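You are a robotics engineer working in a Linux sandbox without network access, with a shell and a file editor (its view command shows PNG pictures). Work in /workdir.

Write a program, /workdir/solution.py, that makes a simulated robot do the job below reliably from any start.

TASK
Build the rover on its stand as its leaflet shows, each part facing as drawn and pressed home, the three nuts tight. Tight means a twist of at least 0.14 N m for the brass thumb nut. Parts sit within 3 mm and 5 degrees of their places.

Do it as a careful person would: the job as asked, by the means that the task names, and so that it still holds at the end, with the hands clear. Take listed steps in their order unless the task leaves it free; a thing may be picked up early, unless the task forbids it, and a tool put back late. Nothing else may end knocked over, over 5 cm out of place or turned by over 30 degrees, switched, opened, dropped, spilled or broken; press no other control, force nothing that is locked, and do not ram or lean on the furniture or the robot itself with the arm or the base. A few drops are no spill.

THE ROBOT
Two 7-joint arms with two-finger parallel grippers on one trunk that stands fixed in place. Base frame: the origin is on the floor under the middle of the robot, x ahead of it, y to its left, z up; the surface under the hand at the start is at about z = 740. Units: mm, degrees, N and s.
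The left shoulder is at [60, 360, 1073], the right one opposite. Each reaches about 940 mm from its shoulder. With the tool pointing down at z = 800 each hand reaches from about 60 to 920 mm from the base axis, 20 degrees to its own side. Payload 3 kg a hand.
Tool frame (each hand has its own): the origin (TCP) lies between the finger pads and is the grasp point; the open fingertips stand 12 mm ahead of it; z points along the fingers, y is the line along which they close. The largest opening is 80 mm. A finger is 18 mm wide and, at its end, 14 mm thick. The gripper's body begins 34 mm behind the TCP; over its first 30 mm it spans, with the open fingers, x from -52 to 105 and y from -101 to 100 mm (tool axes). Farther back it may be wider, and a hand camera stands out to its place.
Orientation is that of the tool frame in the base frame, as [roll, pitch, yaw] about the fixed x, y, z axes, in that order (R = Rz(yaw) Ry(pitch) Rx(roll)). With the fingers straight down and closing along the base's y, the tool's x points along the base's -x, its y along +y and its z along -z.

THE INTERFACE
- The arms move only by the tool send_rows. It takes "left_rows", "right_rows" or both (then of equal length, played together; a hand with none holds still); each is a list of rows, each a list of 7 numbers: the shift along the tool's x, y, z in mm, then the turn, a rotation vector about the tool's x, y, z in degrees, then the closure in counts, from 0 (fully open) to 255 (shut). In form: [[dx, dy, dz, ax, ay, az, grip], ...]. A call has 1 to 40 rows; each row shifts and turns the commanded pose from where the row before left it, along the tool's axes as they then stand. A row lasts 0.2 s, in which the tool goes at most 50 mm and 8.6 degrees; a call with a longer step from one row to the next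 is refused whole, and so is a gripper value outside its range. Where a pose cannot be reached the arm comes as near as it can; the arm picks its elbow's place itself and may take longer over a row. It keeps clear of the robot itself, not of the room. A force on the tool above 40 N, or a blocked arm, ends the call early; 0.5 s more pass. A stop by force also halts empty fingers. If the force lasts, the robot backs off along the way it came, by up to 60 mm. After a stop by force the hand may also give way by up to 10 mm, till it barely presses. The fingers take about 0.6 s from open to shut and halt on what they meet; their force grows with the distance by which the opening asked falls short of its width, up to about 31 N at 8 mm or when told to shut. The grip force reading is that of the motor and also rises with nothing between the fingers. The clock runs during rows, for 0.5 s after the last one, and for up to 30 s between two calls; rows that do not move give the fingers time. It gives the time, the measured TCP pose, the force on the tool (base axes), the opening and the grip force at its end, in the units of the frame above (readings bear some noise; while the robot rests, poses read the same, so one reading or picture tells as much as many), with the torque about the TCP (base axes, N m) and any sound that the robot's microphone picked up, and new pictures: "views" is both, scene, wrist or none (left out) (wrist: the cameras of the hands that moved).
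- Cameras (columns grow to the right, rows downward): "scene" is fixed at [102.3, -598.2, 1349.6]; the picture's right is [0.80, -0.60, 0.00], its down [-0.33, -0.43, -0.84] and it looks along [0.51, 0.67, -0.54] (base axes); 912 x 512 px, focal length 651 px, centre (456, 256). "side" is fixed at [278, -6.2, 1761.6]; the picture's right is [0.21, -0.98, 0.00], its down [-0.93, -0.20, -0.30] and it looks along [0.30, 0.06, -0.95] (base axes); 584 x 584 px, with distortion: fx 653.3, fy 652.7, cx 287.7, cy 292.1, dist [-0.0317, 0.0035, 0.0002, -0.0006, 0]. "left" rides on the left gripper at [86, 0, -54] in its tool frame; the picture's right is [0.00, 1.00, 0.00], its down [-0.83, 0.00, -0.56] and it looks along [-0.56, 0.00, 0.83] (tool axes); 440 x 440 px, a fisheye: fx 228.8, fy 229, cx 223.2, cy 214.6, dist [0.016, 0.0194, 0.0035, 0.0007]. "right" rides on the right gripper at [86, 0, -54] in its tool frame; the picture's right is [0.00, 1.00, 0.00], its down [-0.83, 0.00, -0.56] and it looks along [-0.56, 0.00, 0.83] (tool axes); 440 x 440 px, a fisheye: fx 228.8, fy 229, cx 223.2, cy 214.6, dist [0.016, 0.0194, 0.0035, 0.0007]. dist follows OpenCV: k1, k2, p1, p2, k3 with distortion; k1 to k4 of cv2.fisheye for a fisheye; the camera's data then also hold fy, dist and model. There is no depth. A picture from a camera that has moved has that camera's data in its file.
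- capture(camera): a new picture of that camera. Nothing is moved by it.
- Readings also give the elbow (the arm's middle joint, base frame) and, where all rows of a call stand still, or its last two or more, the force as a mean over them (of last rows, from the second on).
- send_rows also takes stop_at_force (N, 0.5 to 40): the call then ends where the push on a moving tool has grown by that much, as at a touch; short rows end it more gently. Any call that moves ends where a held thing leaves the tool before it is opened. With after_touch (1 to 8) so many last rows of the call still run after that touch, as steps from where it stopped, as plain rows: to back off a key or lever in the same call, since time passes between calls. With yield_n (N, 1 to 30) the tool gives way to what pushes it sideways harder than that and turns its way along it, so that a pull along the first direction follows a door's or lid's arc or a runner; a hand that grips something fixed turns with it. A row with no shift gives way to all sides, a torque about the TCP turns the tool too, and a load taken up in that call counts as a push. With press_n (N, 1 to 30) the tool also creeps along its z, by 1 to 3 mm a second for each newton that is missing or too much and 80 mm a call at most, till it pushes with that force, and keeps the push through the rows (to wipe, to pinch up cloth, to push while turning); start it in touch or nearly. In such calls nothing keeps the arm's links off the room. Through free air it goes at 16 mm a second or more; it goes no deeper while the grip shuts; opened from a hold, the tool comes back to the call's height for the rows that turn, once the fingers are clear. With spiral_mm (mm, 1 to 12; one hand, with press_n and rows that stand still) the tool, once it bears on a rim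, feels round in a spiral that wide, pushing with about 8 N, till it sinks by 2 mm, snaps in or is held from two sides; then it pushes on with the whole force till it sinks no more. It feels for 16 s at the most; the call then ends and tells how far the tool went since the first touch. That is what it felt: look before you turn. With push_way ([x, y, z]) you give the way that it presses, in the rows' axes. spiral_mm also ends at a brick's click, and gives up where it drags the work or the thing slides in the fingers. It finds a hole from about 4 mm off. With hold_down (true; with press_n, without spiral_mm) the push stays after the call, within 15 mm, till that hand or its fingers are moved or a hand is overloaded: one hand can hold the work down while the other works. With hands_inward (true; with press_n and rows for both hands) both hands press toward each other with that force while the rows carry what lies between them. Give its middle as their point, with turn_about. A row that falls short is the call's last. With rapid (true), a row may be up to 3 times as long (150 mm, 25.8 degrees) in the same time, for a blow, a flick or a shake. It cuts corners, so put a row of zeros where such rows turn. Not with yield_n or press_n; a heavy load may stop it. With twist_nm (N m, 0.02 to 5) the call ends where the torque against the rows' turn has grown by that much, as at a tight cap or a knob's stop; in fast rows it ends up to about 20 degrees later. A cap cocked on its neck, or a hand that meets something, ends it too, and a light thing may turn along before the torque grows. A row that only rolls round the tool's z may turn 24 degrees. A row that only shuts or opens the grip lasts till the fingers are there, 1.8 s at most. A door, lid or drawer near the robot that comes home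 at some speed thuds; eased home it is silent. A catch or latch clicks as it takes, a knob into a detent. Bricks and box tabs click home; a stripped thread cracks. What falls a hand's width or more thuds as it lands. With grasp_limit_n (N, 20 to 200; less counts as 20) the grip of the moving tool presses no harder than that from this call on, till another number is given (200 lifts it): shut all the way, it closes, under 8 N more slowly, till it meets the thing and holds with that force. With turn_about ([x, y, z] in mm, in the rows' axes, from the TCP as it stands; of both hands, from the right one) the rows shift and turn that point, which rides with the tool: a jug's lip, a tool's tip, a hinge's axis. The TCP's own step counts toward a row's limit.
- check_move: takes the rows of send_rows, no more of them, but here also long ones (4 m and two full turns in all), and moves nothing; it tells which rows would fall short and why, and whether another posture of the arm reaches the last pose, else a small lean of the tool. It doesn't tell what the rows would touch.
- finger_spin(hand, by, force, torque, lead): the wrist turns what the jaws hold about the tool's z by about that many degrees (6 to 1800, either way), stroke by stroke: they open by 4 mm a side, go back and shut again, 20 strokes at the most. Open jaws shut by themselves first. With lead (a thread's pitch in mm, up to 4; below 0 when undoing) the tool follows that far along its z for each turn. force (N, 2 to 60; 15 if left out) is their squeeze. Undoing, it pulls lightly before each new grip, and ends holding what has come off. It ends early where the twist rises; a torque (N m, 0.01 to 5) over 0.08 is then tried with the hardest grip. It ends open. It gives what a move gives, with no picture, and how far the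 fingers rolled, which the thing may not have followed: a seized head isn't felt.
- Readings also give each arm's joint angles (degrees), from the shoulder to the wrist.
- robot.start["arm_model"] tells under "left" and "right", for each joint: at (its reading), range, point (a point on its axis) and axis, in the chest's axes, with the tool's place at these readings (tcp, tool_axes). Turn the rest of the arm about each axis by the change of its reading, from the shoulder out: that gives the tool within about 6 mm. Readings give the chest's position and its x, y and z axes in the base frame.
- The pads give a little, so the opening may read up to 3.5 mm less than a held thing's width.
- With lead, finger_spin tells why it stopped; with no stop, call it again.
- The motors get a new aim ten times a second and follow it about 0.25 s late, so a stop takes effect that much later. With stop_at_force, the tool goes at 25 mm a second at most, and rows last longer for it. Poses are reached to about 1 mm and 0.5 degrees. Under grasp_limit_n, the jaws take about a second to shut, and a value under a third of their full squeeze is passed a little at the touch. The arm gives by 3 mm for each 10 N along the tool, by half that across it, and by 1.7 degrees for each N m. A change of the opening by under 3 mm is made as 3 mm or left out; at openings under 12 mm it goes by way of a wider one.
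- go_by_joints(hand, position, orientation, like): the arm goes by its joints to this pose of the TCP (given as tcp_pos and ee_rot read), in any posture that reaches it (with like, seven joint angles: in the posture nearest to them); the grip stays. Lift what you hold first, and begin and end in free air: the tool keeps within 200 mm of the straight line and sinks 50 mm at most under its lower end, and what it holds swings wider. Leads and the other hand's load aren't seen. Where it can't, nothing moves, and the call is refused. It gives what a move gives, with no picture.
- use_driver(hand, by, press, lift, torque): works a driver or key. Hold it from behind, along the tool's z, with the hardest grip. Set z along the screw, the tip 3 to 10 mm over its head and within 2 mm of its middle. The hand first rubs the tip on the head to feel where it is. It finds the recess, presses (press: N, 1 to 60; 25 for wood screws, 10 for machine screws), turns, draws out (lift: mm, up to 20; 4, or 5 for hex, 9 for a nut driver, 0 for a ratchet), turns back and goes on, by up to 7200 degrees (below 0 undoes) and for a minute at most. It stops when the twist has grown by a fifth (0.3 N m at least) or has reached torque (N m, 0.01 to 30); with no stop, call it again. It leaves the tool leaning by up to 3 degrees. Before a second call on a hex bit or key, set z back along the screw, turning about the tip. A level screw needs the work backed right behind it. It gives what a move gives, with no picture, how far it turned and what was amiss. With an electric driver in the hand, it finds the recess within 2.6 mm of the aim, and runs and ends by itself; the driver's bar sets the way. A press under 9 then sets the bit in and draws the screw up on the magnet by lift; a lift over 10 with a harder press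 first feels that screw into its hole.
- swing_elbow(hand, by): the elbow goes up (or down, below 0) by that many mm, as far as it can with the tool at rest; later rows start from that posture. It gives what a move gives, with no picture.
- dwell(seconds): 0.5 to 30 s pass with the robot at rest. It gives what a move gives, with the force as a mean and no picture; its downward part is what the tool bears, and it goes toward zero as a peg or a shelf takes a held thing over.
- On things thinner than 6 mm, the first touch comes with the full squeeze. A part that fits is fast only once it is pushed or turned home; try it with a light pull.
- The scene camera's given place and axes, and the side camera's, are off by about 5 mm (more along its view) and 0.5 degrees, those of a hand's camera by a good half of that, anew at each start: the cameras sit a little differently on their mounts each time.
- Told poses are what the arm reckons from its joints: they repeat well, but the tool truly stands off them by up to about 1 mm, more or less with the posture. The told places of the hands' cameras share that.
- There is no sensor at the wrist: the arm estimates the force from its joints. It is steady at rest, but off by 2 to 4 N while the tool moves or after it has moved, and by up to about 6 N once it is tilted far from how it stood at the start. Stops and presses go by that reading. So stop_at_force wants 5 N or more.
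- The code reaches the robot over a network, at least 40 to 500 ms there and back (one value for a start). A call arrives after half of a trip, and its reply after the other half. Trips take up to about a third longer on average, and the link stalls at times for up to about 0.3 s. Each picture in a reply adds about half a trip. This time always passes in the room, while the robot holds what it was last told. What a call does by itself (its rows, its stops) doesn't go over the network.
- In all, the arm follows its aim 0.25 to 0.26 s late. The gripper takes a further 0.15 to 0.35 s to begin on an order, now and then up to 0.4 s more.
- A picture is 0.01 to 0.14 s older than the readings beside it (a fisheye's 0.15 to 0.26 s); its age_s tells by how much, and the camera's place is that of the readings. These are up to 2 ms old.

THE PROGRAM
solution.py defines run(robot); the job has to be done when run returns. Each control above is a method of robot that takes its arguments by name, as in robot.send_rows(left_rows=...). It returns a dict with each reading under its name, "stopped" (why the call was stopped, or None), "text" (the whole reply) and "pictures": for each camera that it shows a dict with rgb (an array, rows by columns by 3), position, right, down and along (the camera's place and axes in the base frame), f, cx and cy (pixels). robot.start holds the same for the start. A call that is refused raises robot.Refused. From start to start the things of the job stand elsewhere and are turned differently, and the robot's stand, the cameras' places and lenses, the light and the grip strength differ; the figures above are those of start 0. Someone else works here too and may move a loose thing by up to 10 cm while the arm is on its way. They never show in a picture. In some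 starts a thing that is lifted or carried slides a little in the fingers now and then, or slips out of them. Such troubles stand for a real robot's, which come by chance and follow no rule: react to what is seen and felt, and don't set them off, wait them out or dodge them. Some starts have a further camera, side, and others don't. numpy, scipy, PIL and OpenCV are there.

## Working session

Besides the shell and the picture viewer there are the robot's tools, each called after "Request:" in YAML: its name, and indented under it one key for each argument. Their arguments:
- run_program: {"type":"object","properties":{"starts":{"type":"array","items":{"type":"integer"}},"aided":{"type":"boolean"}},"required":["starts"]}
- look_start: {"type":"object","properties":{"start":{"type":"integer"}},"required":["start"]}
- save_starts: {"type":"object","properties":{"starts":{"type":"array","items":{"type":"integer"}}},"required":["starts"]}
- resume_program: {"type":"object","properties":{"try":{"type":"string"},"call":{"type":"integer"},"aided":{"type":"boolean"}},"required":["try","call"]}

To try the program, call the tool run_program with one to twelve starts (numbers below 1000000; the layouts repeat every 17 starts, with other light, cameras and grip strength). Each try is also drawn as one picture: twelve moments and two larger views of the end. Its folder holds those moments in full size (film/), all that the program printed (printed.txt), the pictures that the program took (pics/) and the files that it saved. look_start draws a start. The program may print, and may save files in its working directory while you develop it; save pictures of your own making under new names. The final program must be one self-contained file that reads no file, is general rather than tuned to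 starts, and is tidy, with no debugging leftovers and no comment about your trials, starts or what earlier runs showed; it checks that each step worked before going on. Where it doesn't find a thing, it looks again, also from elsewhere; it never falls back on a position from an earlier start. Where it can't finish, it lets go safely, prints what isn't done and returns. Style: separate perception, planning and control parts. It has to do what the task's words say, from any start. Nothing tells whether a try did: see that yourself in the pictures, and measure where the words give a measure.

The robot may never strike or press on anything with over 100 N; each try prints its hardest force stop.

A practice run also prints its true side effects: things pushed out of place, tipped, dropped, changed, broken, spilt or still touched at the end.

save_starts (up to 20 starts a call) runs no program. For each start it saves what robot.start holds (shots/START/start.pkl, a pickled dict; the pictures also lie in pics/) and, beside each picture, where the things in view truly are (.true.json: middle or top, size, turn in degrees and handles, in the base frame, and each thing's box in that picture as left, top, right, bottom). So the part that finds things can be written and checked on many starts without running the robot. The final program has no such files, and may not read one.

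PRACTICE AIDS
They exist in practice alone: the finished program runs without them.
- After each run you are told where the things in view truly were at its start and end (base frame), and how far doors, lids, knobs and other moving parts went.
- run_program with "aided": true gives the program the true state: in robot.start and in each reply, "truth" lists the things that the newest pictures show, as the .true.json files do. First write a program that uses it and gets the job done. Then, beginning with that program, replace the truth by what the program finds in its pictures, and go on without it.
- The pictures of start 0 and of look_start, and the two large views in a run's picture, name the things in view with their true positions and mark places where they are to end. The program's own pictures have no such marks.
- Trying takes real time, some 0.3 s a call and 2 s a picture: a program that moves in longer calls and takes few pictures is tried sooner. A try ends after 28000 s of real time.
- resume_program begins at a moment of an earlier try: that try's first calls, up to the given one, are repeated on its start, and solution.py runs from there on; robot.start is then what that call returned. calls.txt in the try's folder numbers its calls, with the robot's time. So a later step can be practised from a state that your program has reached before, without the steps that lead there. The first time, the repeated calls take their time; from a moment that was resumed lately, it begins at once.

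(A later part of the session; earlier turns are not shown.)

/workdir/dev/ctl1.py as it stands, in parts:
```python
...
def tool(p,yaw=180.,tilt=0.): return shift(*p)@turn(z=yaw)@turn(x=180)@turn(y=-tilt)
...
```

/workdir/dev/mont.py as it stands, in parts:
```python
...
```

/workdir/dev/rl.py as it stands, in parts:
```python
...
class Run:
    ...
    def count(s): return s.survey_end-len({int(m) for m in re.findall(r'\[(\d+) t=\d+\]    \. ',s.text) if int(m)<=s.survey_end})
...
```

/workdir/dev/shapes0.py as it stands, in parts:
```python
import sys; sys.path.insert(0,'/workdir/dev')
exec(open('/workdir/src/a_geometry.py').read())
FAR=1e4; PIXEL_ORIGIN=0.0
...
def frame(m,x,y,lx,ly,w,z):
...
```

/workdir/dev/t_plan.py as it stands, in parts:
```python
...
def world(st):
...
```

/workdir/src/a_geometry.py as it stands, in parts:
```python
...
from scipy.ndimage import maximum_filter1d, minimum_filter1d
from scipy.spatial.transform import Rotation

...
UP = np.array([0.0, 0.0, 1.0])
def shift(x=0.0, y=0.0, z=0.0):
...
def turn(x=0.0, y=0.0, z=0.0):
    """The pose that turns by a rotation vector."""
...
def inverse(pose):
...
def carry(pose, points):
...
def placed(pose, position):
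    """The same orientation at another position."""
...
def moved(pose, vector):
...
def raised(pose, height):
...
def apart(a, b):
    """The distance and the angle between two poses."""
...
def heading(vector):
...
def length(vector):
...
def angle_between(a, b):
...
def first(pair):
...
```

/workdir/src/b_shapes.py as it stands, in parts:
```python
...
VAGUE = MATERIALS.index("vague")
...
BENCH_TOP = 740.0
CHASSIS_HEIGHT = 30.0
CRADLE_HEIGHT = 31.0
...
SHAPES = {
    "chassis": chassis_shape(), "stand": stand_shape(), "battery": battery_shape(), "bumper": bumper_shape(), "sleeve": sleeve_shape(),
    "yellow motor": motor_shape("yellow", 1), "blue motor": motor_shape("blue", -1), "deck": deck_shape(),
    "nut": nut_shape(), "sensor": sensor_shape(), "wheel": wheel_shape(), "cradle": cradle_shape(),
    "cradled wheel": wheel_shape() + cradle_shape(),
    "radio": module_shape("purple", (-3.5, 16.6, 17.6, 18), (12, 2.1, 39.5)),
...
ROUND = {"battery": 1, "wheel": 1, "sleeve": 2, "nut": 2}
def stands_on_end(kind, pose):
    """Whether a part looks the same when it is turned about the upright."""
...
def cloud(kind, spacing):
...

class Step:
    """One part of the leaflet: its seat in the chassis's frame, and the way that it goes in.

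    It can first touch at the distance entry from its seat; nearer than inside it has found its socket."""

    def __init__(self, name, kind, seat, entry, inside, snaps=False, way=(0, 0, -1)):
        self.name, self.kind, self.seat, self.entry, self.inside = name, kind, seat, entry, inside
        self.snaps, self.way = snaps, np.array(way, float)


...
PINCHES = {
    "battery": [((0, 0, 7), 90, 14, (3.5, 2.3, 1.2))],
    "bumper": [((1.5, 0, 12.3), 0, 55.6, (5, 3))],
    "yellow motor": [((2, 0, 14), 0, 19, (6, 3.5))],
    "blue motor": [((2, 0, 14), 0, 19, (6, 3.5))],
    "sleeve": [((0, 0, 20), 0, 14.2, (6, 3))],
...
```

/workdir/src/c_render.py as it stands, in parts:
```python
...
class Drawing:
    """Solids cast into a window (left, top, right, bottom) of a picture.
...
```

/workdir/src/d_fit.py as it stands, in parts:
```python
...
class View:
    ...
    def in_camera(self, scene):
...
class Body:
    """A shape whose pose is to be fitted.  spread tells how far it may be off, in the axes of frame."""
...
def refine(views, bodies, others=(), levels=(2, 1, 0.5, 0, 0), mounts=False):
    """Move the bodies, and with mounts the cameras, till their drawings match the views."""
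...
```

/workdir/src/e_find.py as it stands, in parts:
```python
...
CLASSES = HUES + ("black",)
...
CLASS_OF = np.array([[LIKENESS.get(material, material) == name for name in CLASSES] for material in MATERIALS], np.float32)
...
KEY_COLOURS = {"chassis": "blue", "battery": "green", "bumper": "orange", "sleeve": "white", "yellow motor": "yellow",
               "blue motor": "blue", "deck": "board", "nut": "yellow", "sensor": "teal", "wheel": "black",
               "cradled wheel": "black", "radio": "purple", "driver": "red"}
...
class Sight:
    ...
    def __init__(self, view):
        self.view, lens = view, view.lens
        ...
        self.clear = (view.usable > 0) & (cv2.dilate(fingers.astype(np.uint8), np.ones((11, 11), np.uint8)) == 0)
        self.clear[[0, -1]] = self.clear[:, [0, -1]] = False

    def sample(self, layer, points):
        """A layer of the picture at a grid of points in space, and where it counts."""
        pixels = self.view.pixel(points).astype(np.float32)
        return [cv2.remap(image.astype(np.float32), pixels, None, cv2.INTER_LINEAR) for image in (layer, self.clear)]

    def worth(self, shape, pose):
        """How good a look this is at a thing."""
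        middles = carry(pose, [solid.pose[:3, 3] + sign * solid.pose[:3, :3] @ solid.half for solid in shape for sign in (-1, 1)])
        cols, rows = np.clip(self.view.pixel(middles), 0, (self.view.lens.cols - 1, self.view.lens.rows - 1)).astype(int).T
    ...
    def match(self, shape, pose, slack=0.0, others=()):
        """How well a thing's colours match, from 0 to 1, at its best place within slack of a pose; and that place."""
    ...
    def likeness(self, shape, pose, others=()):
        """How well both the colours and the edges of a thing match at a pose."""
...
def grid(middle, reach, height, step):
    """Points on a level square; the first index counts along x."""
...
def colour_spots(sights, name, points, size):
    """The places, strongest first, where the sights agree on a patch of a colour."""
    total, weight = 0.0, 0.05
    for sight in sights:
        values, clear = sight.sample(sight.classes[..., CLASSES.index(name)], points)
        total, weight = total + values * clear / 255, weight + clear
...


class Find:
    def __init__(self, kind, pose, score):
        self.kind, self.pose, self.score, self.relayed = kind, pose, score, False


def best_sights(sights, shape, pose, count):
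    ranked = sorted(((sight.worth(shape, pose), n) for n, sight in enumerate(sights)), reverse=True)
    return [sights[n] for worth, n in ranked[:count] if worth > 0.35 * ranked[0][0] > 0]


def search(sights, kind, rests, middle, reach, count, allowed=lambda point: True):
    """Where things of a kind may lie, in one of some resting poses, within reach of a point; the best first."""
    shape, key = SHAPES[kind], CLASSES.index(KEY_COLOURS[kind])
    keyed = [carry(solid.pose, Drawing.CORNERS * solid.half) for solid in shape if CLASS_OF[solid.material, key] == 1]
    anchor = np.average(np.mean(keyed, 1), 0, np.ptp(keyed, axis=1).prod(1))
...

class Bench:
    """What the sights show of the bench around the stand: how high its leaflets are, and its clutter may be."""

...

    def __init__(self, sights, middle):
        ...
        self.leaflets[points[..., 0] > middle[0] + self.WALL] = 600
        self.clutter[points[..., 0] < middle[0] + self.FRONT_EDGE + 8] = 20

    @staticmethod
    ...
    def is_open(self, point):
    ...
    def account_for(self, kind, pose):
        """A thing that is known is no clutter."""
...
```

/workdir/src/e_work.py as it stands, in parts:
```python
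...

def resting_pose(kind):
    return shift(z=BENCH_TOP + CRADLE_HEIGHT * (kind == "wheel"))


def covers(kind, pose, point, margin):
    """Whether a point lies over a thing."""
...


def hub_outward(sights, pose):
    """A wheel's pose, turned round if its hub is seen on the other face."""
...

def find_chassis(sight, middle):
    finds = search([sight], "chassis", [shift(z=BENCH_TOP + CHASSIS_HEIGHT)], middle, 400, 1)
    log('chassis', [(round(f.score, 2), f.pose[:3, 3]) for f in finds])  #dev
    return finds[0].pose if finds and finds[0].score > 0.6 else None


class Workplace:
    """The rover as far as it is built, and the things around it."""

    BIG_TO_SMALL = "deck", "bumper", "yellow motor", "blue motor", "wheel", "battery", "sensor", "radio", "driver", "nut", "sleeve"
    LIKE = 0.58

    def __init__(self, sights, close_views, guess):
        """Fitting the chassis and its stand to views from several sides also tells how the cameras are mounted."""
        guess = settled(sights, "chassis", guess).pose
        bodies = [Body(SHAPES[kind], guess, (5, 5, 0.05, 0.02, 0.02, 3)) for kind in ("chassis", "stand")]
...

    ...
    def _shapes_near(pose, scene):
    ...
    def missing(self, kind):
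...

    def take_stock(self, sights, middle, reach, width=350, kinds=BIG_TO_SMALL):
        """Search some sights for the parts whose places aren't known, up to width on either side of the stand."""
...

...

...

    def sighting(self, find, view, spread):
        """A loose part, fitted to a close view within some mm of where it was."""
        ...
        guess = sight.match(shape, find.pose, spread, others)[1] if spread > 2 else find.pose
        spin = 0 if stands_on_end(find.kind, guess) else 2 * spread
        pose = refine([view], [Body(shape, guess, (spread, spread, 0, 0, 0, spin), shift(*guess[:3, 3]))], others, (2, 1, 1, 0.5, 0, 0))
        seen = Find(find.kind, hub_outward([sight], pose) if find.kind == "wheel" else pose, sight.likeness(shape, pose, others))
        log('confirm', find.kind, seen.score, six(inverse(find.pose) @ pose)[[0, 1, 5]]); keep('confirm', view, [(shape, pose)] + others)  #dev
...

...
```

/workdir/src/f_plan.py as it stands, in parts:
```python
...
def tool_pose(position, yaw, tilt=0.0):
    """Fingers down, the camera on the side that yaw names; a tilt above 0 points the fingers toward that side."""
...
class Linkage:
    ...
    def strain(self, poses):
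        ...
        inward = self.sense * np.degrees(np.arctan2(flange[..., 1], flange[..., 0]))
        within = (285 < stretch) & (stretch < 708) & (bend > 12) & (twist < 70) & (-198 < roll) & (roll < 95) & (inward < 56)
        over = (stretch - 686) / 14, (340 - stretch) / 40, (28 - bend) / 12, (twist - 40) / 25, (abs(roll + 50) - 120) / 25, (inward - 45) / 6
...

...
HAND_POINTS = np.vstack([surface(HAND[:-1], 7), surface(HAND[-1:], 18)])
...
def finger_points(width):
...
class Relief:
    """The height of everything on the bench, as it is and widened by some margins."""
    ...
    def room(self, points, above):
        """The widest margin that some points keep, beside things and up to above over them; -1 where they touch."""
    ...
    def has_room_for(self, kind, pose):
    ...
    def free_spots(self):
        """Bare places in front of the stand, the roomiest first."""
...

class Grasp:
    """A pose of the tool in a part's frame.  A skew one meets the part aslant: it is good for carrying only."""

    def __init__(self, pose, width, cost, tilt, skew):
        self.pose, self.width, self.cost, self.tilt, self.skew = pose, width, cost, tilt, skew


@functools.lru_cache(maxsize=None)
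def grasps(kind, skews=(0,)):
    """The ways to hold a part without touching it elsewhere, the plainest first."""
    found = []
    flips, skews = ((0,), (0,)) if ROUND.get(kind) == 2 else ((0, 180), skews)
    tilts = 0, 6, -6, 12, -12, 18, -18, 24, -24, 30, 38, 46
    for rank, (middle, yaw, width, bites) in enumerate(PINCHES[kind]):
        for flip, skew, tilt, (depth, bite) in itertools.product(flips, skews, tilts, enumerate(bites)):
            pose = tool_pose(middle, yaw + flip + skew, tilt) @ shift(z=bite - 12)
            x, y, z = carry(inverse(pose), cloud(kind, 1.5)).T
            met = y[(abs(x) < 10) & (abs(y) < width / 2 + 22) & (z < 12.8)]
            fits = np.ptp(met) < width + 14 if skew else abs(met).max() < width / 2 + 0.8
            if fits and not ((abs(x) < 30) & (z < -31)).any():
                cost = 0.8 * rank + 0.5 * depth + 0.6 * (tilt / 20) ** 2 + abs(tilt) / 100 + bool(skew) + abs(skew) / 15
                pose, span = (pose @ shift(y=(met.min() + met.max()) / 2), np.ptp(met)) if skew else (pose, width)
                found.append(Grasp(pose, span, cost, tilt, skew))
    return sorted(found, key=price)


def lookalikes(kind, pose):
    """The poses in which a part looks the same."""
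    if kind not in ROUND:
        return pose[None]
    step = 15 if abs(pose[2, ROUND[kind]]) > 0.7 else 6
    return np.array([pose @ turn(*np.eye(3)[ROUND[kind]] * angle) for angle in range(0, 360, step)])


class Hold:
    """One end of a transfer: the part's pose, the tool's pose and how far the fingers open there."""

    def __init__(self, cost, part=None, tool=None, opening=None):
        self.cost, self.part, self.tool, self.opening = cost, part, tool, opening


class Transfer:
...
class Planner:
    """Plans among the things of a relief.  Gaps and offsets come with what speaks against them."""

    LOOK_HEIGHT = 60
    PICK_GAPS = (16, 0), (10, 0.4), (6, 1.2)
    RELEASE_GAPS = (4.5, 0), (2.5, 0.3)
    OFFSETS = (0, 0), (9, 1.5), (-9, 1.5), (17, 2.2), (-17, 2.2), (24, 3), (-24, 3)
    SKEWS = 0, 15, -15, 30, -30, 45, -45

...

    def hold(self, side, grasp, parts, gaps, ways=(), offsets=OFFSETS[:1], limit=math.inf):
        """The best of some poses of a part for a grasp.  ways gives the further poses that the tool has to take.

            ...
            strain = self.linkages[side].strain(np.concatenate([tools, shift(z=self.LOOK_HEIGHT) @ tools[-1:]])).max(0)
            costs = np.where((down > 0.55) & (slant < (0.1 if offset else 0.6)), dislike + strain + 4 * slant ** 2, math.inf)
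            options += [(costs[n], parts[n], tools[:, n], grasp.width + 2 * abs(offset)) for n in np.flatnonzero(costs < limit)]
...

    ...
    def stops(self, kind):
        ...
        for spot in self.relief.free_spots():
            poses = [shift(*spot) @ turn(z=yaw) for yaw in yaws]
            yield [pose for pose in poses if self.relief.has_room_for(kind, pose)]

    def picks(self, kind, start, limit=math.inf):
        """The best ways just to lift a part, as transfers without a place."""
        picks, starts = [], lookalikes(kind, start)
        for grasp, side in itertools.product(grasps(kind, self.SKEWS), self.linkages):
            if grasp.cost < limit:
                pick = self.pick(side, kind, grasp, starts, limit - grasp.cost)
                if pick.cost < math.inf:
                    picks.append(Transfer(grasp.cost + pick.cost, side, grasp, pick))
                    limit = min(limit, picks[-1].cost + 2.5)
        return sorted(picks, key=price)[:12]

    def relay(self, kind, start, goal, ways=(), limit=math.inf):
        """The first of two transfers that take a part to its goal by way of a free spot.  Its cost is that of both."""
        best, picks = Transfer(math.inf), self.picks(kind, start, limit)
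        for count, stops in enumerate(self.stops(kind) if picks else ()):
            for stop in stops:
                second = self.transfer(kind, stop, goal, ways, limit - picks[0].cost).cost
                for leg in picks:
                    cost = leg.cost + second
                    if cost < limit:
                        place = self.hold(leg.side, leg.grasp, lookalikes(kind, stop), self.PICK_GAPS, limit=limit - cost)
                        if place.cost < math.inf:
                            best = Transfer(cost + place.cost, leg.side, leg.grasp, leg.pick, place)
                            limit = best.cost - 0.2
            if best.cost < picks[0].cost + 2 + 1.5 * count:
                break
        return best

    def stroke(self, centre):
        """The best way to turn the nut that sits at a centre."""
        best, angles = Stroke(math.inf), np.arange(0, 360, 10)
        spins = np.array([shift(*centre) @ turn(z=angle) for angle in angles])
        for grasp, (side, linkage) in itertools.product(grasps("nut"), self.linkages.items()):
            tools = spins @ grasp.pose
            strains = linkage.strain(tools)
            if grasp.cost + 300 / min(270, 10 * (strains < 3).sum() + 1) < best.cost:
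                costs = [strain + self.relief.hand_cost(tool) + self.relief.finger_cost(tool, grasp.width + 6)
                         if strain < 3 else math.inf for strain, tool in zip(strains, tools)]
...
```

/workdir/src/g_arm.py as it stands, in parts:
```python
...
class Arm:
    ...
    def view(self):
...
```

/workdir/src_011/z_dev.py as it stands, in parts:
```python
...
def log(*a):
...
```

```bash
cd /workdir; cp -r src src_012
python3 - <<'E'
import re
def sub(f,a,b,n=1):
    s=open(f).read(); assert s.count(a)>=1,(f,a); open(f,'w').write(s.replace(a,b) if n==0 else s.replace(a,b,n))
sub('src/a_geometry.py',"from scipy.spatial.transform","from scipy.spatial import ConvexHull\nfrom scipy.spatial.transform")
sub('src/b_shapes.py','''class Step:
''','''def centre_of_mass(kind):
    solids = [solid for solid in SHAPES[kind] if solid.material != VAGUE]
    return np.average([solid.pose[:3, 3] for solid in solids], 0, [solid.half.prod() for solid in solids])


@functools.lru_cache(maxsize=None)
def hull(kind):
    return ConvexHull(cloud(kind, 1.5) - centre_of_mass(kind))


def poise(kind, pose):
    """How high a part's centre of mass lies above its lowest point."""
    return -(hull(kind).points[hull(kind).vertices] @ pose[2, :3]).min()


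def grounded(kind, pose):
    """A part's pose, raised or lowered till it touches the bench."""
    return raised(pose, BENCH_TOP + poise(kind, pose) - carry(pose, centre_of_mass(kind))[2])


def leaning(kind, pose):
    """The angle by which a part is off the upright."""
    return abs(angle_between(pose[:3, 1], UP) - 90) if ROUND.get(kind) == 1 else angle_between(pose[:3, 2], UP)


def has_fallen(kind, pose):
    return leaning(kind, pose) > 8 or apart(grounded(kind, pose), pose)[0] > 4


@functools.lru_cache(maxsize=None)
def rests(kind):
    """The different poses in which a part can lie on the bench, the upright one first."""
    def look(pose):
        if kind not in ROUND:
            return pose[2, :3]
        return abs(pose[2, 2]) if kind == "sleeve" else pose[2, ROUND[kind]]

    tips = [turn(z=yaw) @ turn(x=5) @ turn(z=-yaw) for yaw in range(0, 360, 30)]
    faces = [turn(*Rotation.align_vectors(-UP, face[:3])[0].as_rotvec(degrees=True)) for face in hull(kind).equations]
    found = [np.eye(4)]
    for pose in sorted(faces, key=lambda pose: poise(kind, pose)):
        if all(length(look(pose) - look(other)) > 0.2 for other in found):
            if min(poise(kind, tip @ pose) for tip in tips) > poise(kind, pose) - 0.1:
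                found.append(pose)
    return [grounded(kind, pose) for pose in found]


def comes_to_rest(kind, axis, lean):
    """The lean about a level axis that a part ends in when it is let go at some lean."""
    for way in 2, -2:
        while poise(kind, turn(*axis * (lean + way))) < poise(kind, turn(*axis * lean)) - 0.002:
            lean += way
    return lean


class Step:
''')
sub('src/b_shapes.py','''"bumper": [((1.5, 0, 12.3), 0, 55.6, (5, 3))],''','''"bumper": [((1.5, 0, 12.3), 0, 55.6, (5, 3)), ((-3.55, 0, 12.3), 90, 20.7, (5, 3))],''')
E
cat > /tmp/a.py <<'E'
exec(open('/workdir/dev/lib.py').read())
for k in PINCHES:
    t=time.time(); R=rests(k); print(k,centre_of_mass(k).round(1),f'{time.time()-t:.1f}s')
    for p in R: print('    up',p[2,:3].round(2),'lean',round(float(leaning(k,p))),'poise',round(poise(k,p),1),'z',round(p[2,3],1))
    for ax in np.eye(3)[:2]: print('   settle',[(a,comes_to_rest(k,ax,a)) for a in (-150,-120,-90,-60,-45,-30,-20,-10,10,20,30,45,60,90,120,150)])
E
python3 /tmp/a.py
```

```text
battery [0.  0.6 7. ] 0.0s
    up [0. 0. 1.] lean 0 poise 7.0 z 740.0
    up [ 0. -1.  0.] lean 90 poise 24.6 z 765.2
    up [0.25 0.97 0.02] lean 76 poise 25.4 z 764.6
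   settle [(-150, -180), (-120, -180), (-90, -90), (-60, 0), (-45, -1), (-30, 0), (-20, 0), (-10, 0), (10, 0), (20, 0), (30, 0), (45, 1), (60, 0), (90, 90), (120, 180), (150, 180)]
   settle [(-150, -154), (-120, -116), (-90, -84), (-60, -64), (-45, -43), (-30, -26), (-20, -16), (-10, -6), (10, 6), (20, 16), (30, 26), (45, 47), (60, 64), (90, 96), (120, 116), (150, 154)]
bumper [-2.  0. 11.] 0.0s
    up [0. 0. 1.] lean 0 poise 11.0 z 740.0
    up [-0.  0. -1.] lean 180 poise 6.0 z 757.0
    up [-1.  0.  0.] lean 90 poise 8.8 z 746.8
    up [0.69 0.   0.72] lean 44 poise 10.0 z 743.5
    up [1. 0. 0.] lean 90 poise 11.9 z 753.9
   settle [(-150, -180), (-120, -180), (-90, -90), (-60, 0), (-45, -1), (-30, 0), (-20, 0), (-10, 0), (10, 0), (20, 0), (30, 0), (45, 1), (60, 0), (90, 90), (120, 180), (150, 180)]
   settle [(-150, -180), (-120, -180), (-90, -90), (-60, -44), (-45, -43), (-30, -44), (-20, -44), (-10, 0), (10, 0), (20, 0), (30, 0), (45, 89), (60, 90), (90, 90), (120, 90), (150, 180)]
yellow motor [ 2.4  0.4 10.9] 0.0s
    up [0. 0. 1.] lean 0 poise 10.9 z 740.0
    up [0. 1. 0.] lean 90 poise 9.9 z 749.5
    up [-0.  0. -1.] lean 180 poise 11.1 z 762.0
    up [ 0.37 -0.93  0.  ] lean 90 poise 19.4 z 758.9
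    up [ 0.32 -0.92  0.23] lean 77 poise 19.8 z 756.9
    up [ 0.29 -0.87 -0.4 ] lean 113 poise 20.1 z 764.1
    up [-1.  0.  0.] lean 90 poise 29.6 z 772.0
    up [-0.88 -0.47  0.  ] lean 90 poise 30.4 z 772.7
    up [-0.81 -0.55  0.19] lean 79 poise 31.1 z 771.2
    up [1. 0. 0.] lean 90 poise 34.4 z 772.0
   settle [(-150, -180), (-120, -180), (-90, -90), (-60, 0), (-45, -1), (-30, 0), (-20, 0), (-10, 0), (10, 0), (20, 0), (30, 0), (45, 89), (60, 90), (90, 90), (120, 90), (150, 180)]
   settle [(-150, -180), (-120, -180), (-90, -90), (-60, 0), (-45, -1), (-30, 0), (-20, 0), (-10, 0), (10, 0), (20, 0), (30, 0), (45, -1), (60, 0), (90, 90), (120, 180), (150, 180)]
blue motor [ 2.4 -0.4 10.9] 0.0s
    up [0. 0. 1.] lean 0 poise 10.9 z 740.0
    up [ 0. -1.  0.] lean 90 poise 9.9 z 749.5
    up [-0.  0. -1.] lean 180 poise 11.1 z 762.0
    up [0.37 0.93 0.  ] lean 90 poise 19.4 z 758.9
    up [0.32 0.92 0.23] lean 77 poise 19.8 z 756.9
    up [ 0.29  0.87 -0.4 ] lean 113 poise 20.1 z 764.1
    up [-1.  0.  0.] lean 90 poise 29.6 z 772.0
    up [-0.88  0.47  0.  ] lean 90 poise 30.4 z 772.7
    up [-0.81  0.55  0.19] lean 79 poise 31.1 z 771.2
    up [1. 0. 0.] lean 90 poise 34.4 z 772.0
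   settle [(-150, -180), (-120, -90), (-90, -90), (-60, -90), (-45, -89), (-30, 0), (-20, 0), (-10, 0), (10, 0), (20, 0), (30, 0), (45, 1), (60, 0), (90, 90), (120, 180), (150, 180)]
   settle [(-150, -180), (-120, -180), (-90, -90), (-60, 0), (-45, -1), (-30, 0), (-20, 0), (-10, 0), (10, 0), (20, 0), (30, 0), (45, -1), (60, 0), (90, 90), (120, 180), (150, 180)]
sleeve [ 0.  0. 14.] 0.0s
    up [0. 0. 1.] lean 0 poise 14.1 z 740.1
    up [1.  0.1 0. ] lean 90 poise 7.1 z 747.1
   settle [(-150, -90), (-120, -90), (-90, -90), (-60, -90), (-45, -89), (-30, -90), (-20, 0), (-10, 0), (10, 0), (20, 0), (30, 90), (45, 89), (60, 90), (90, 90), (120, 90), (150, 90)]
   settle [(-150, -90), (-120, -90), (-90, -90), (-60, -90), (-45, -89), (-30, -90), (-20, 0), (-10, 0), (10, 0), (20, 0), (30, 90), (45, 89), (60, 90), (90, 90), (120, 90), (150, 90)]
deck [-1.6  0.   3.6] 0.0s
    up [0. 0. 1.] lean 0 poise 3.7 z 740.1
    up [-0.  0. -1.] lean 180 poise 16.7 z 760.3
   settle [(-150, -180), (-120, -180), (-90, -180), (-60, 0), (-45, -1), (-30, 0), (-20, 0), (-10, 0), (10, 0), (20, 0), (30, 0), (45, 1), (60, 0), (90, 180), (120, 180), (150, 180)]
   settle [(-150, -180), (-120, -180), (-90, -180), (-60, 0), (-45, -1), (-30, 0), (-20, 0), (-10, 0), (10, 0), (20, 0), (30, 0), (45, -1), (60, 0), (90, 180), (120, 180), (150, 180)]
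nut [0. 0. 9.] 0.0s
    up [0. 0. 1.] lean 0 poise 9.0 z 740.0
    up [-0.  0. -1.] lean 180 poise 6.5 z 755.5
    up [1. 0. 0.] lean 90 poise 10.8 z 750.8
    up [0.8  0.08 0.6 ] lean 53 poise 10.9 z 745.5
   settle [(-150, -180), (-120, -90), (-90, -90), (-60, -54), (-45, -53), (-30, 0), (-20, 0), (-10, 0), (10, 0), (20, 0), (30, 0), (45, 53), (60, 54), (90, 90), (120, 90), (150, 180)]
   settle [(-150, -180), (-120, -90), (-90, -90), (-60, -54), (-45, -53), (-30, 0), (-20, 0), (-10, 0), (10, 0), (20, 0), (30, 0), (45, 53), (60, 54), (90, 90), (120, 90), (150, 180)]
sensor [ 1.1 -0.  15.6] 0.0s
    up [0. 0. 1.] lean 0 poise 15.6 z 740.0
    up [-1.  0.  0.] lean 90 poise 5.9 z 747.0
    up [1. 0. 0.] lean 90 poise 7.6 z 746.5
    up [ 0.18  0.   -0.98] lean 170 poise 11.7 z 766.8
    up [0.   0.58 0.82] lean 35 poise 19.1 z 746.4
    up [ 0.   -0.58  0.82] lean 35 poise 19.1 z 746.4
    up [0.08 1.   0.  ] lean 90 poise 21.4 z 761.3
    up [ 0.08 -1.    0.  ] lean 90 poise 21.4 z 761.3
   settle [(-150, -180), (-120, -90), (-90, -90), (-60, 0), (-45, -1), (-30, 0), (-20, 0), (-10, 0), (10, 0), (20, 0), (30, 0), (45, 1), (60, 0), (90, 90), (120, 180), (150, 180)]
   settle [(-150, -170), (-120, -90), (-90, -90), (-60, -90), (-45, -89), (-30, -90), (-20, -90), (-10, 0), (10, 0), (20, 90), (30, 90), (45, 89), (60, 90), (90, 90), (120, 90), (150, 90)]
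driver [-0.6  0.  10.7] 0.0s
    up [0. 0. 1.] lean 0 poise 10.7 z 740.0
    up [-0.  0. -1.] lean 180 poise 9.5 z 760.2
    up [-0.   -0.98 -0.18] lean 101 poise 10.6 z 752.5
    up [ 0.    0.98 -0.18] lean 101 poise 10.6 z 752.5
    up [0.   0.78 0.62] lean 51 poise 10.6 z 743.9
    up [ 0.   -0.78  0.62] lean 51 poise 10.6 z 743.9
    up [-0.37 -0.68 -0.63] lean 129 poise 13.5 z 760.0
    up [-0.37  0.68 -0.63] lean 129 poise 13.5 z 760.0
    up [ 0.9   0.   -0.43] lean 115 poise 14.3 z 759.5
    up [0.78 0.   0.62] lean 52 poise 14.8 z 748.6
    up [-0.78  0.    0.62] lean 52 poise 15.8 z 748.6
    up [-0.98  0.   -0.2 ] lean 101 poise 17.0 z 758.5
    up [-0.93 -0.15 -0.35] lean 110 poise 17.6 z 760.7
    up [-0.93  0.15 -0.35] lean 110 poise 17.6 z 760.7
   settle [(-150, -180), (-120, -100), (-90, -100), (-60, -52), (-45, -51), (-30, -52), (-20, 0), (-10, 0), (10, 0), (20, 0), (30, 52), (45, 51), (60, 52), (90, 100), (120, 100), (150, 180)]
   settle [(-150, -180), (-120, -116), (-90, -116), (-60, -52), (-45, -51), (-30, 0), (-20, 0), (-10, 0), (10, 0), (20, 0), (30, 0), (45, -1), (60, 50), (90, 102), (120, 102), (150, 180)]
radio [-0.3  0.  10.7] 0.0s
    up [0. 0. 1.] lean 0 poise 10.7 z 740.0
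    up [ 0.    0.97 -0.25] lean 105 poise 10.4 z 753.1
    up [-0.   -0.97 -0.25] lean 105 poise 10.4 z 753.1
    up [0.   0.78 0.62] lean 51 poise 10.6 z 743.9
    up [ 0.   -0.78  0.62] lean 51 poise 10.6 z 743.9
    up [0. 1. 0.] lean 90 poise 10.9 z 750.9
    up [ 0. -1.  0.] lean 90 poise 10.9 z 750.9
    up [ 0.7   0.   -0.71] lean 135 poise 13.3 z 761.1
    up [ 0.85  0.   -0.53] lean 122 poise 13.6 z 759.6
    up [0.78 0.   0.62] lean 52 poise 15.0 z 748.6
    up [-0.78  0.    0.62] lean 52 poise 15.5 z 748.6
    up [-1.   0.  -0.1] lean 96 poise 17.0 z 757.7
    up [-0.82  0.51 -0.26] lean 105 poise 19.5 z 762.0
    up [-0.82 -0.51 -0.26] lean 105 poise 19.5 z 762.0
   settle [(-150, -104), (-120, -104), (-90, -104), (-60, -52), (-45, -51), (-30, -52), (-20, 0), (-10, 0), (10, 0), (20, 0), (30, 52), (45, 51), (60, 52), (90, 104), (120, 104), (150, 104)]
   settle [(-150, -134), (-120, -134), (-90, -134), (-60, -52), (-45, -1), (-30, 0), (-20, 0), (-10, 0), (10, 0), (20, 0), (30, 0), (45, -1), (60, 50), (90, 94), (120, 94), (150, 94)]
wheel [ 0.  -0.1  0. ] 0.1s
    up [0. 0. 1.] lean 0 poise 27.8 z 767.8
    up [ 0. -1.  0.] lean 90 poise 9.2 z 749.1
    up [0. 1. 0.] lean 90 poise 9.7 z 749.8
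   settle [(-150, -90), (-120, -90), (-90, -90), (-60, -90), (-45, -89), (-30, -90), (-20, -90), (-10, 0), (10, 0), (20, 90), (30, 90), (45, 89), (60, 90), (90, 90), (120, 90), (150, 90)]
   settle [(-150, -150), (-120, -120), (-90, -88), (-60, -60), (-45, -45), (-30, -30), (-20, -24), (-10, -10), (10, 10), (20, 24), (30, 30), (45, 45), (60, 60), (90, 92), (120, 120), (150, 150)]
```

```bash
cd /workdir; cat > dev/ed.py <<'E'
def sub(f,a,b,n=1):
    f='/workdir/src/'+f; s=open(f).read(); assert s.count(a)>=1,(f,a); assert n==0 or s.count(a)==1,('many',f,a); open(f,'w').write(s.replace(a,b))
def between(f,a,b,new):
    """replace from the start of a up to the start of b"""
    f='/workdir/src/'+f; s=open(f).read(); i=s.index(a); j=s.index(b,i) if b else len(s); open(f,'w').write(s[:i]+new+s[j:])
E
python3 - <<'E'
exec(open('/workdir/dev/ed.py').read())
# ---- e_find
sub('e_find.py','''        self.clear[[0, -1]] = self.clear[:, [0, -1]] = False

''','''        self.clear[[0, -1]] = self.clear[:, [0, -1]] = False
        self.unexplained = self.classes

    def discount(self, scene):
        """Leave those colours out of any search that the known things of a scene account for."""
        lens = self.view.lens
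        drawing = Drawing(lens, self.view.in_camera(scene), (0, 0, lens.cols, lens.rows), 1)
        self.unexplained = self.classes * (cv2.dilate(CLASS_OF[drawing.material[drawing.face]], np.ones((5, 5), np.uint8)) < 0.5)

''')
sub('e_find.py','''sight.sample(sight.classes[..., CLASSES.index(name)], points)''','''sight.sample(sight.unexplained[..., CLASSES.index(name)], points)''')
between('e_find.py','class Find:','def best_sights','''class Find:
    def __init__(self, kind, pose, score):
        self.kind, self.pose, self.score, self.relayed = kind, pose, score, False

    @property
    def fallen(self):
        return has_fallen(self.kind, self.pose)


def merit(find):
    return find.score


''')
between('e_find.py','def search(','class Bench','''def guesses(sights, kind, lies, middle, reach, count, allowed=lambda point: True):
    """Where things of a kind may lie, in one of some ways, within reach of a point.  For each place its rival poses."""
    shape, key = SHAPES[kind], CLASSES.index(KEY_COLOURS[kind])
    keyed = [carry(solid.pose, Drawing.CORNERS * solid.half) for solid in shape if CLASS_OF[solid.material, key] == 1]
    anchor = np.average(np.mean(keyed, 1), 0, np.ptp(keyed, axis=1).prod(1))
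    _, width, span = np.sort(np.ptp(np.vstack(keyed), axis=0))
    size = 0.3 * math.sqrt(width * span)
    points = grid(middle, reach, np.median([carry(lie, anchor)[2] for lie in lies]), max(2.5, size / 4))
    spots = [spot for spot in colour_spots(sights, CLASSES[key], points, size) if allowed(spot)]
    places = []
    for spot in spots[:count * (12 if ROUND.get(kind) == 2 else 2) + 3]:
        trials = []
        for lie in lies:
            poses = [shift(*spot[:2]) @ turn(z=yaw) @ shift(*-carry(lie, anchor)[:2]) @ lie
                     for yaw in range(0, 1 if stands_on_end(kind, lie) else 360, 15)]
            looks = best_sights(sights, shape, poses[0], 3)
            matches = [[sight.match(shape, pose, 0.5 * (span - width + size) + 6) for sight in looks] for pose in poses]
            matches = [sorted(match, key=first)[len(match) // 3:] for match in matches if match]
            trials += [(np.mean([score for score, _ in match]), match[-1][1], id(lie)) for match in matches]
        rivals = []
        for score, pose, lie in sorted(trials, key=first, reverse=True):
            distinct = all(lie != other or apart(pose, rival)[1] > 40 for _, rival, other in rivals)
            if distinct and score > max([0.4] + [rival[0] - 0.12 for rival in rivals]) and allowed(pose[:3, 3]):
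                rivals.append((score, pose, lie))
        places += [rivals[:3 + len(lies)]] if rivals else []
    chosen = []
    for rivals in sorted(places, key=lambda rivals: -rivals[0][0]):
        if all(apart(rivals[0][1], poses[0])[0] > 0.5 * width + 5 for poses in chosen):
            chosen.append([pose for _, pose, _ in rivals])
    return chosen[:3 * count + 1]


def settled(sights, kind, poses, others=(), play=0):
    """A thing, fitted to the best sights of it from the best of some poses.  With play, its height and lean are open too."""
    shape, finds = SHAPES[kind], [Find(kind, poses[0], 0.0)]
    for pose in poses:
        looks = best_sights(sights, shape, pose, 4)
        if looks:
            body = Body(shape, pose, (8, 8, play, 3 * play, 3 * play, 15), shift(*carry(pose, centre_of_mass(kind))))
            refine([sight.view for sight in looks[:3]], [body], others, (2, 2, 1, 1, 1, 0.5, 0.5, 0) if play else (2, 1, 1, 0.5, 0))
            scores = sorted(sight.likeness(shape, body.pose, others) for sight in looks)
            finds.append(Find(kind, body.pose, np.mean(scores[len(scores) // 3:])))
    return max(finds, key=merit)


''')
sub('e_find.py','''        self.clutter[points[..., 0] < middle[0] + self.FRONT_EDGE + 8] = 20
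''','''        self.cores = minimum_filter1d(self.leaflets, 17)
        self.clutter[points[..., 0] < middle[0] + self.FRONT_EDGE + 8] = 20

    def trim(self, sight):
        """The side edges of the leaflets are drawn in where a further sight shows the bench there."""
        paper, clear = sight.sample(sight.classes[..., -2:].sum(2) > 60, grid(self.middle, self.REACH, BENCH_TOP, self.STEP))
        bare = cv2.erode(((paper < 0.5) & (clear > 0.9)).astype(np.uint8), np.ones((5, 5), np.uint8)) > 0
        self.leaflets[bare] = self.cores[bare]
''')
# ---- e_work
between('e_work.py','def resting_pose','def covers','''def starting_pose(kind):
    return shift(z=BENCH_TOP + CRADLE_HEIGHT * (kind == "wheel"))


''')
between('e_work.py','def find_chassis','class Workplace','''def find_chassis(sight, middle):
    places = guesses([sight], "chassis", [shift(z=BENCH_TOP + CHASSIS_HEIGHT)], middle, 400, 1)
    finds = [settled([sight], "chassis", poses) for poses in places]
    log('chassis', [(round(f.score, 2), f.pose[:3, 3]) for f in finds])  #dev
    return max(finds, key=merit).pose if any(find.score > 0.6 for find in finds) else None


''')
sub('e_work.py','LIKE = 0.58','LIKE, SURE = 0.58, 0.88')
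sub('e_work.py','settled(sights, "chassis", guess).pose','settled(sights, "chassis", [guess]).pose')
between('e_work.py','    def take_stock','    def sighting','''    def may_lie_at(self, kind, point, width):
        """Whether a part is to be looked for at a point, up to width on either side of the stand."""
        return (abs(point[1] - self.stand[1, 3]) < width and self.bench.is_open(point)
                and all(name != kind or length((point - pose[:3, 3])[:2]) > 20 for name, pose in self.impostors))

    def take_stock(self, sights, width):
        """Search some sights for the parts whose places aren't known, standing as they were laid out."""
        def allowed(point):
            return self.may_lie_at(kind, point, width) and not any(covers(name, pose, point, 5) for name, pose in known)

        for kind in (kind for kind in self.BIG_TO_SMALL if self.missing(kind) > 0):
            count, shape = self.missing(kind), "cradled wheel" if kind == "wheel" else kind
            known = [("chassis", self.chassis)] + [(find.kind, find.pose) for find in self.loose]
            places = guesses(sights, shape, [starting_pose(kind)], self.stand[:3, 3], width + 20, count, allowed)
            finds = sorted((settled(sights, shape, poses) for poses in places), key=merit, reverse=True)
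            log('stock', kind, [(round(float(f.score), 2), f.pose[:2, 3].round().tolist(), round(heading(f.pose[:3, 0]))) for f in finds])  #dev
            for find in finds:
                known += [(other.kind, other.pose) for other in self.finds(kind)]
                if find.score > self.LIKE and self.missing(kind) > 0 and allowed(find.pose[:3, 3]):
                    self.add(Find(kind, find.pose, find.score), sights)
                    self.cradles += [find.pose] if kind == "wheel" else []

    def search(self, sights, kind, middle, reach):
        """The best match for a part that may have fallen: on any of its sides, on the bench or on top of the rover."""
        def allowed(point):
            return self.may_lie_at(kind, point, 440) and covers("stand", self.stand, point, 20 if level else -15) == bool(level)

        scene, finds = self.scene(), [Find(kind, shift(*middle), 0.0)]
        twins = [carry(pose, centre_of_mass(kind)) for name, pose in scene if name == kind]
        for sight in sights:
            sight.discount([(SHAPES[name], pose) for name, pose in scene])
        for level in 0, 34, 48, 62:
            lies = [raised(pose, level) for pose in rests(kind) + [starting_pose(kind)] * (kind == "wheel")]
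            places = guesses(sights, kind, lies, middle, reach, 1, allowed)[:2]
            for play, poses in itertools.product((5,) if level else (0, 5), places):
                find = settled(sights, kind, poses, self._shapes_near(poses[0], scene), play)
                find.score -= 0.01 * play
                log('  search', kind, level, play, len(poses), find.score, carry(find.pose, centre_of_mass(kind)), 'up', find.pose[2, :3].round(2).tolist())  #dev
                if (find.fallen or not play) and all(length(carry(find.pose, centre_of_mass(kind)) - twin) > 10 for twin in twins):
                    finds.append(find)
                    if find.score > self.SURE:
                        return find
        return max(finds, key=merit)

    def add(self, find, sights):
        if find.kind == "wheel":
            find.pose = hub_outward(sights, find.pose)
        self.loose.append(find)
        self.bench.account_for(find.kind, find.pose)
        if find.kind == "wheel" and not find.fallen:
            self.bench.account_for("cradle", find.pose)

''')
sub('e_work.py','''        spin = 0 if stands_on_end(find.kind, guess) else 2 * spread
        pose = refine([view], [Body(shape, guess, (spread, spread, 0, 0, 0, spin), shift(*guess[:3, 3]))], others, (2, 1, 1, 0.5, 0, 0))
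''','''        spin, play = 0 if stands_on_end(find.kind, guess) else 2 * spread, 0.2 * spread * find.fallen
        body = Body(shape, guess, (spread, spread, play, 2 * play, 2 * play, spin), shift(*carry(guess, centre_of_mass(find.kind))))
        pose = refine([view], [body], others, (2, 1, 1, 0.5, 0, 0))
''')
E
```

```text
(no output)
```

```bash
cd /workdir; python3 - <<'E'
exec(open('/workdir/dev/ed.py').read())
sub('e_work.py','''        def allowed(point):
            return self.may_lie_at(kind, point, width) and not any(covers(name, pose, point, 5) for name, pose in known)
''','''        def allowed(point):
            known = [("chassis", self.chassis)] + [(other.kind, other.pose) for other in self.loose]
            return self.may_lie_at(kind, point, width) and not any(covers(name, pose, point, 5) for name, pose in known)
''')
sub('e_work.py','''            known = [("chassis", self.chassis)] + [(find.kind, find.pose) for find in self.loose]
            places''','''            places''')
sub('e_work.py','''                known += [(other.kind, other.pose) for other in self.finds(kind)]
''','')
sub('e_work.py','''        if find.kind == "wheel" and not find.fallen:
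            self.bench.account_for("cradle", find.pose)
''','')
# ---- planner
sub('f_plan.py','(stretch < 708)','(stretch < 714)')
between('f_plan.py','class Grasp:','class Hold:','''class Grasp:
    """A pose of the tool in a part's frame.  A rough one may shift the part as it closes: it is good for carrying only."""

    def __init__(self, pose, width, cost=0.0, tilt=0, rough=False):
        self.pose, self.width, self.cost, self.tilt, self.rough = pose, width, cost, tilt, rough


@functools.lru_cache(maxsize=None)
def grasps(kind, skews=(0,)):
    """The ways to hold a part from above without touching it elsewhere, the plainest first."""
    found = []
    flips, skews = ((0,), (0,)) if ROUND.get(kind) == 2 else ((0, 180), skews)
    tilts = 0, 6, -6, 12, -12, 18, -18, 24, -24, 30, 38, 46
    for rank, (middle, yaw, width, bites) in enumerate(PINCHES[kind]):
        for flip, skew, tilt, (depth, bite) in itertools.product(flips, skews, tilts, enumerate(bites)):
            pose = tool_pose(middle, yaw + flip + skew, tilt) @ shift(z=bite - 12)
            x, y, z = carry(inverse(pose), cloud(kind, 1.5)).T
            between = (abs(x) < 10) & (abs(y) < width / 2 + 22) & (z < 12.8)
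            met, aside = y[between], x[between]
            squares_up = skew * (aside[met.argmin()] - aside[met.argmax()]) > 0
            fits = squares_up and np.ptp(met) < width + 14 if skew else abs(met).max() < width / 2 + 0.8
            if fits and not ((abs(x) < 30) & (z < -31)).any():
                cost = 0.8 * rank + 0.5 * depth + 0.6 * (tilt / 20) ** 2 + abs(tilt) / 100 + bool(skew) + abs(skew) / 15
                pose, span = (pose @ shift(y=(met.min() + met.max()) / 2), np.ptp(met)) if skew else (pose, width)
                found.append(Grasp(pose, span, cost, tilt, bool(skew)))
    return sorted(found, key=price)


@functools.lru_cache(maxsize=None)
def grasps_all_round(kind):
    """The ways to pinch a part along its x or its y, from whatever side, where the pads meet it opposite each other."""
    found, yaws = [], {1: (90, 270), 2: (0,)}.get(ROUND.get(kind), (0, 90, 180, 270))
    for yaw, tilt, aside, bite in itertools.product(yaws, range(-180, 180, 6), (0, 5, -5), (7, 4, 1, -2)):
        pose = tool_pose(centre_of_mass(kind), yaw, tilt) @ shift(aside, 0, bite - 12)
        x, y, z = carry(inverse(pose), cloud(kind, 1.5)).T
        between, on_pad = (abs(x) < 10) & (z < 13), (abs(x) < 8) & (abs(z - 3) < 8)
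        if on_pad.any() and np.ptp(y[between]) < 75.5:
            ends = y[between].min(), y[between].max()
            touches = [np.c_[x, z][on_pad & (abs(y - end) < 0.3)] for end in ends]
            if all(len(touch) for touch in touches):
                low, high = np.maximum(*(touch.min(0) for touch in touches)), np.minimum(*(touch.max(0) for touch in touches))
                if (high - low).min() > -1.5 and (high - low).max() > 4:
                    cost = 12 / (high - low).max() + length((low + high) / 2 - (-aside, 12 - bite)) / 10 + (7 - bite) / 6
                    found.append(Grasp(pose @ shift(y=np.mean(ends)), np.ptp(ends), cost, tilt, True))
    return sorted(found, key=price)


def lookalikes(kind, pose, step=15):
    """The poses in which a part looks the same."""
    if kind not in ROUND:
        return pose[None]
    step = step if abs(pose[2, ROUND[kind]]) > 0.9 else 6
    poses = np.array([pose @ turn(*np.eye(3)[ROUND[kind]] * angle) for angle in range(0, 360, step)])
    reversible = kind == "sleeve" and leaning(kind, pose) > 45
    return np.vstack([poses, poses @ shift(z=28) @ turn(x=180)]) if reversible else poses


''')
sub('f_plan.py','PICK_GAPS = (16, 0), (10, 0.4), (6, 1.2)','PICK_GAPS = (16, 0), (10, 0.4), (6, 1.2), (4, 2.5)')
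sub('f_plan.py','(24, 3), (-24, 3)\n','(24, 3), (-24, 3), (27, 3), (-27, 3)\n')
sub('f_plan.py','(down > 0.55)','(down > (0.4 if grasp.rough else 0.55))')
sub('f_plan.py','poses = [shift(*spot) @ turn(z=yaw) for yaw in yaws]','poses = [shift(*spot[:2]) @ turn(z=yaw) @ rests(kind)[0] for yaw in yaws]')
between('f_plan.py','    def picks(','    def relay','''    def picks(self, kind, start, limit=math.inf):
        """The best ways just to lift a part, as transfers without a place."""
        picks, starts, fallen = [], lookalikes(kind, start, 5), has_fallen(kind, start)
        for grasp, side in itertools.product(grasps_all_round(kind) if fallen else grasps(kind, self.SKEWS), self.linkages):
            if grasp.cost < limit:
                pick = self.pick(side, kind, grasp, starts, limit - grasp.cost)
                if pick.cost < math.inf:
                    picks.append(Transfer(grasp.cost + pick.cost, side, grasp, pick))
                    limit = min(limit, picks[-1].cost + (8 if fallen else 2.5))
        return sorted(picks, key=price)[:None if fallen else 12]

    def righting(self, kind, picks):
        """The transfer, among some picks, that leaves a fallen part as near to upright as can be at a free spot."""
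        @functools.lru_cache(maxsize=None)
        def release(axis, lean):
            """The part as it is let go at a lean, and what speaks against the way that it will then lie."""
            ends = [min(abs(comes_to_rest(kind, np.array(axis), lean + slip)), 180) for slip in (-4, 4)]
            return grounded(kind, turn(*np.array(axis) * lean)), np.mean([5 * (end > 8) + end / 12 for end in ends]) + abs(lean) / 12

        options, best, spots = [], Transfer(math.inf), self.relief.free_spots()[:4]
        for leg, lean in itertools.product(picks, range(-132, 133, 6)):
            if -42 < leg.grasp.tilt + lean < 67:
                part, dislike = release(tuple(leg.grasp.pose[:3, 1].round()), lean)
                options.append((leg.cost + dislike, leg, part))
        for cost, leg, part in sorted(options, key=first):
            if cost >= best.cost - 0.2:
                break
            lowest = carry(part @ leg.grasp.pose, np.vstack([HAND_POINTS, finger_points(40)]))[:, 2].min() - BENCH_TOP
            if lowest > 2 and cost + 4 * (lowest < 4.3) < best.cost - 0.2:
                parts = [shift(*spot[:2]) @ turn(z=yaw) @ part for spot in spots for yaw in range(0, 360, 30)]
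                parts = np.array([pose for pose in parts if self.relief.has_room_for(kind, pose)]).reshape(-1, 4, 4)
                place = self.hold(leg.side, leg.grasp, parts, ((79.9 - leg.grasp.width, 0), (12, 1.5)), limit=best.cost - cost)
                if place.cost < math.inf:
                    best = Transfer(cost + place.cost, leg.side, leg.grasp, leg.pick, place)
        return best

''')
E
cat > dev/t_right.py <<'E'
exec(open('/workdir/dev/t_plan.py').read().split('for st in [int')[0])
print([(k,len(grasps(k,Planner.SKEWS)),sorted({round(heading(g.pose[:3,1])) for g in grasps(k,Planner.SKEWS) if g.tilt==0})) for k in ('bumper','yellow motor','driver','sensor','battery')])
rng=np.random.default_rng(int(sys.argv[1]))
def settle3(kind,pose):
    R=placed(pose,(0,0,0))
    for it in range(400):
        o=[turn(z=y)@turn(x=1.5)@turn(z=-y)@R for y in range(0,360,20)]; b=min(o,key=lambda p:poise(kind,p))
        if poise(kind,b)>poise(kind,R)-1e-3: break
        R=b
    c=carry(pose,centre_of_mass(kind)); R=moved(R,c-carry(R,centre_of_mass(kind))); return grounded(kind,R)
for kind in sys.argv[2:] or PINCHES:
    t=time.time(); print(kind,len(grasps_all_round(kind)),f'{time.time()-t:.1f}s')
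    for rest in rests(kind)[1:]:
        st=int(rng.choice([0,1,3,5,6,10,11,15,16])); C,T,B,fixed=world(st); T=[x for x in T if rng.random()<.6]
        R0=Relief(B,fixed+T)
        while True:
            p=shift(C[0,3]+rng.uniform(-200,100),C[1,3]+rng.uniform(-280,280))@turn(z=rng.uniform(0,360))@rest
            if R0.room(carry(p,cloud(kind,4))+5*UP,1)>=4: break
        out=f'  up {rest[2,:3].round(1)} at {p[:2,3].round()}:'; t=time.time()
        for n in range(6):
            picks=Planner(LK,Relief(B,fixed+T+[(kind,p)])).picks(kind,p)
            tr=Planner(LK,R0).righting(kind,picks)
            if tr.cost==math.inf: out+=f' NONE({len(picks)})'; break
            p=settle3(kind,tr.place.part)
            out+=f' [{tr.cost:.0f} w{tr.grasp.width:.0f} {angle_between(tr.pick.tool[:3,2],-UP):.0f}/{angle_between(tr.place.tool[:3,2],-UP):.0f} {leaning(kind,tr.place.part):.0f}>{leaning(kind,p):.0f}]'
            if not has_fallen(kind,p): break
        print(out,f'{(time.time()-t)/(n+1):.1f}s')
E
time python3 dev/t_right.py 0
```

```text
Still running in the background as job /tmp/bash_jobs.1000/e874351cd88d (pid 7208).
```

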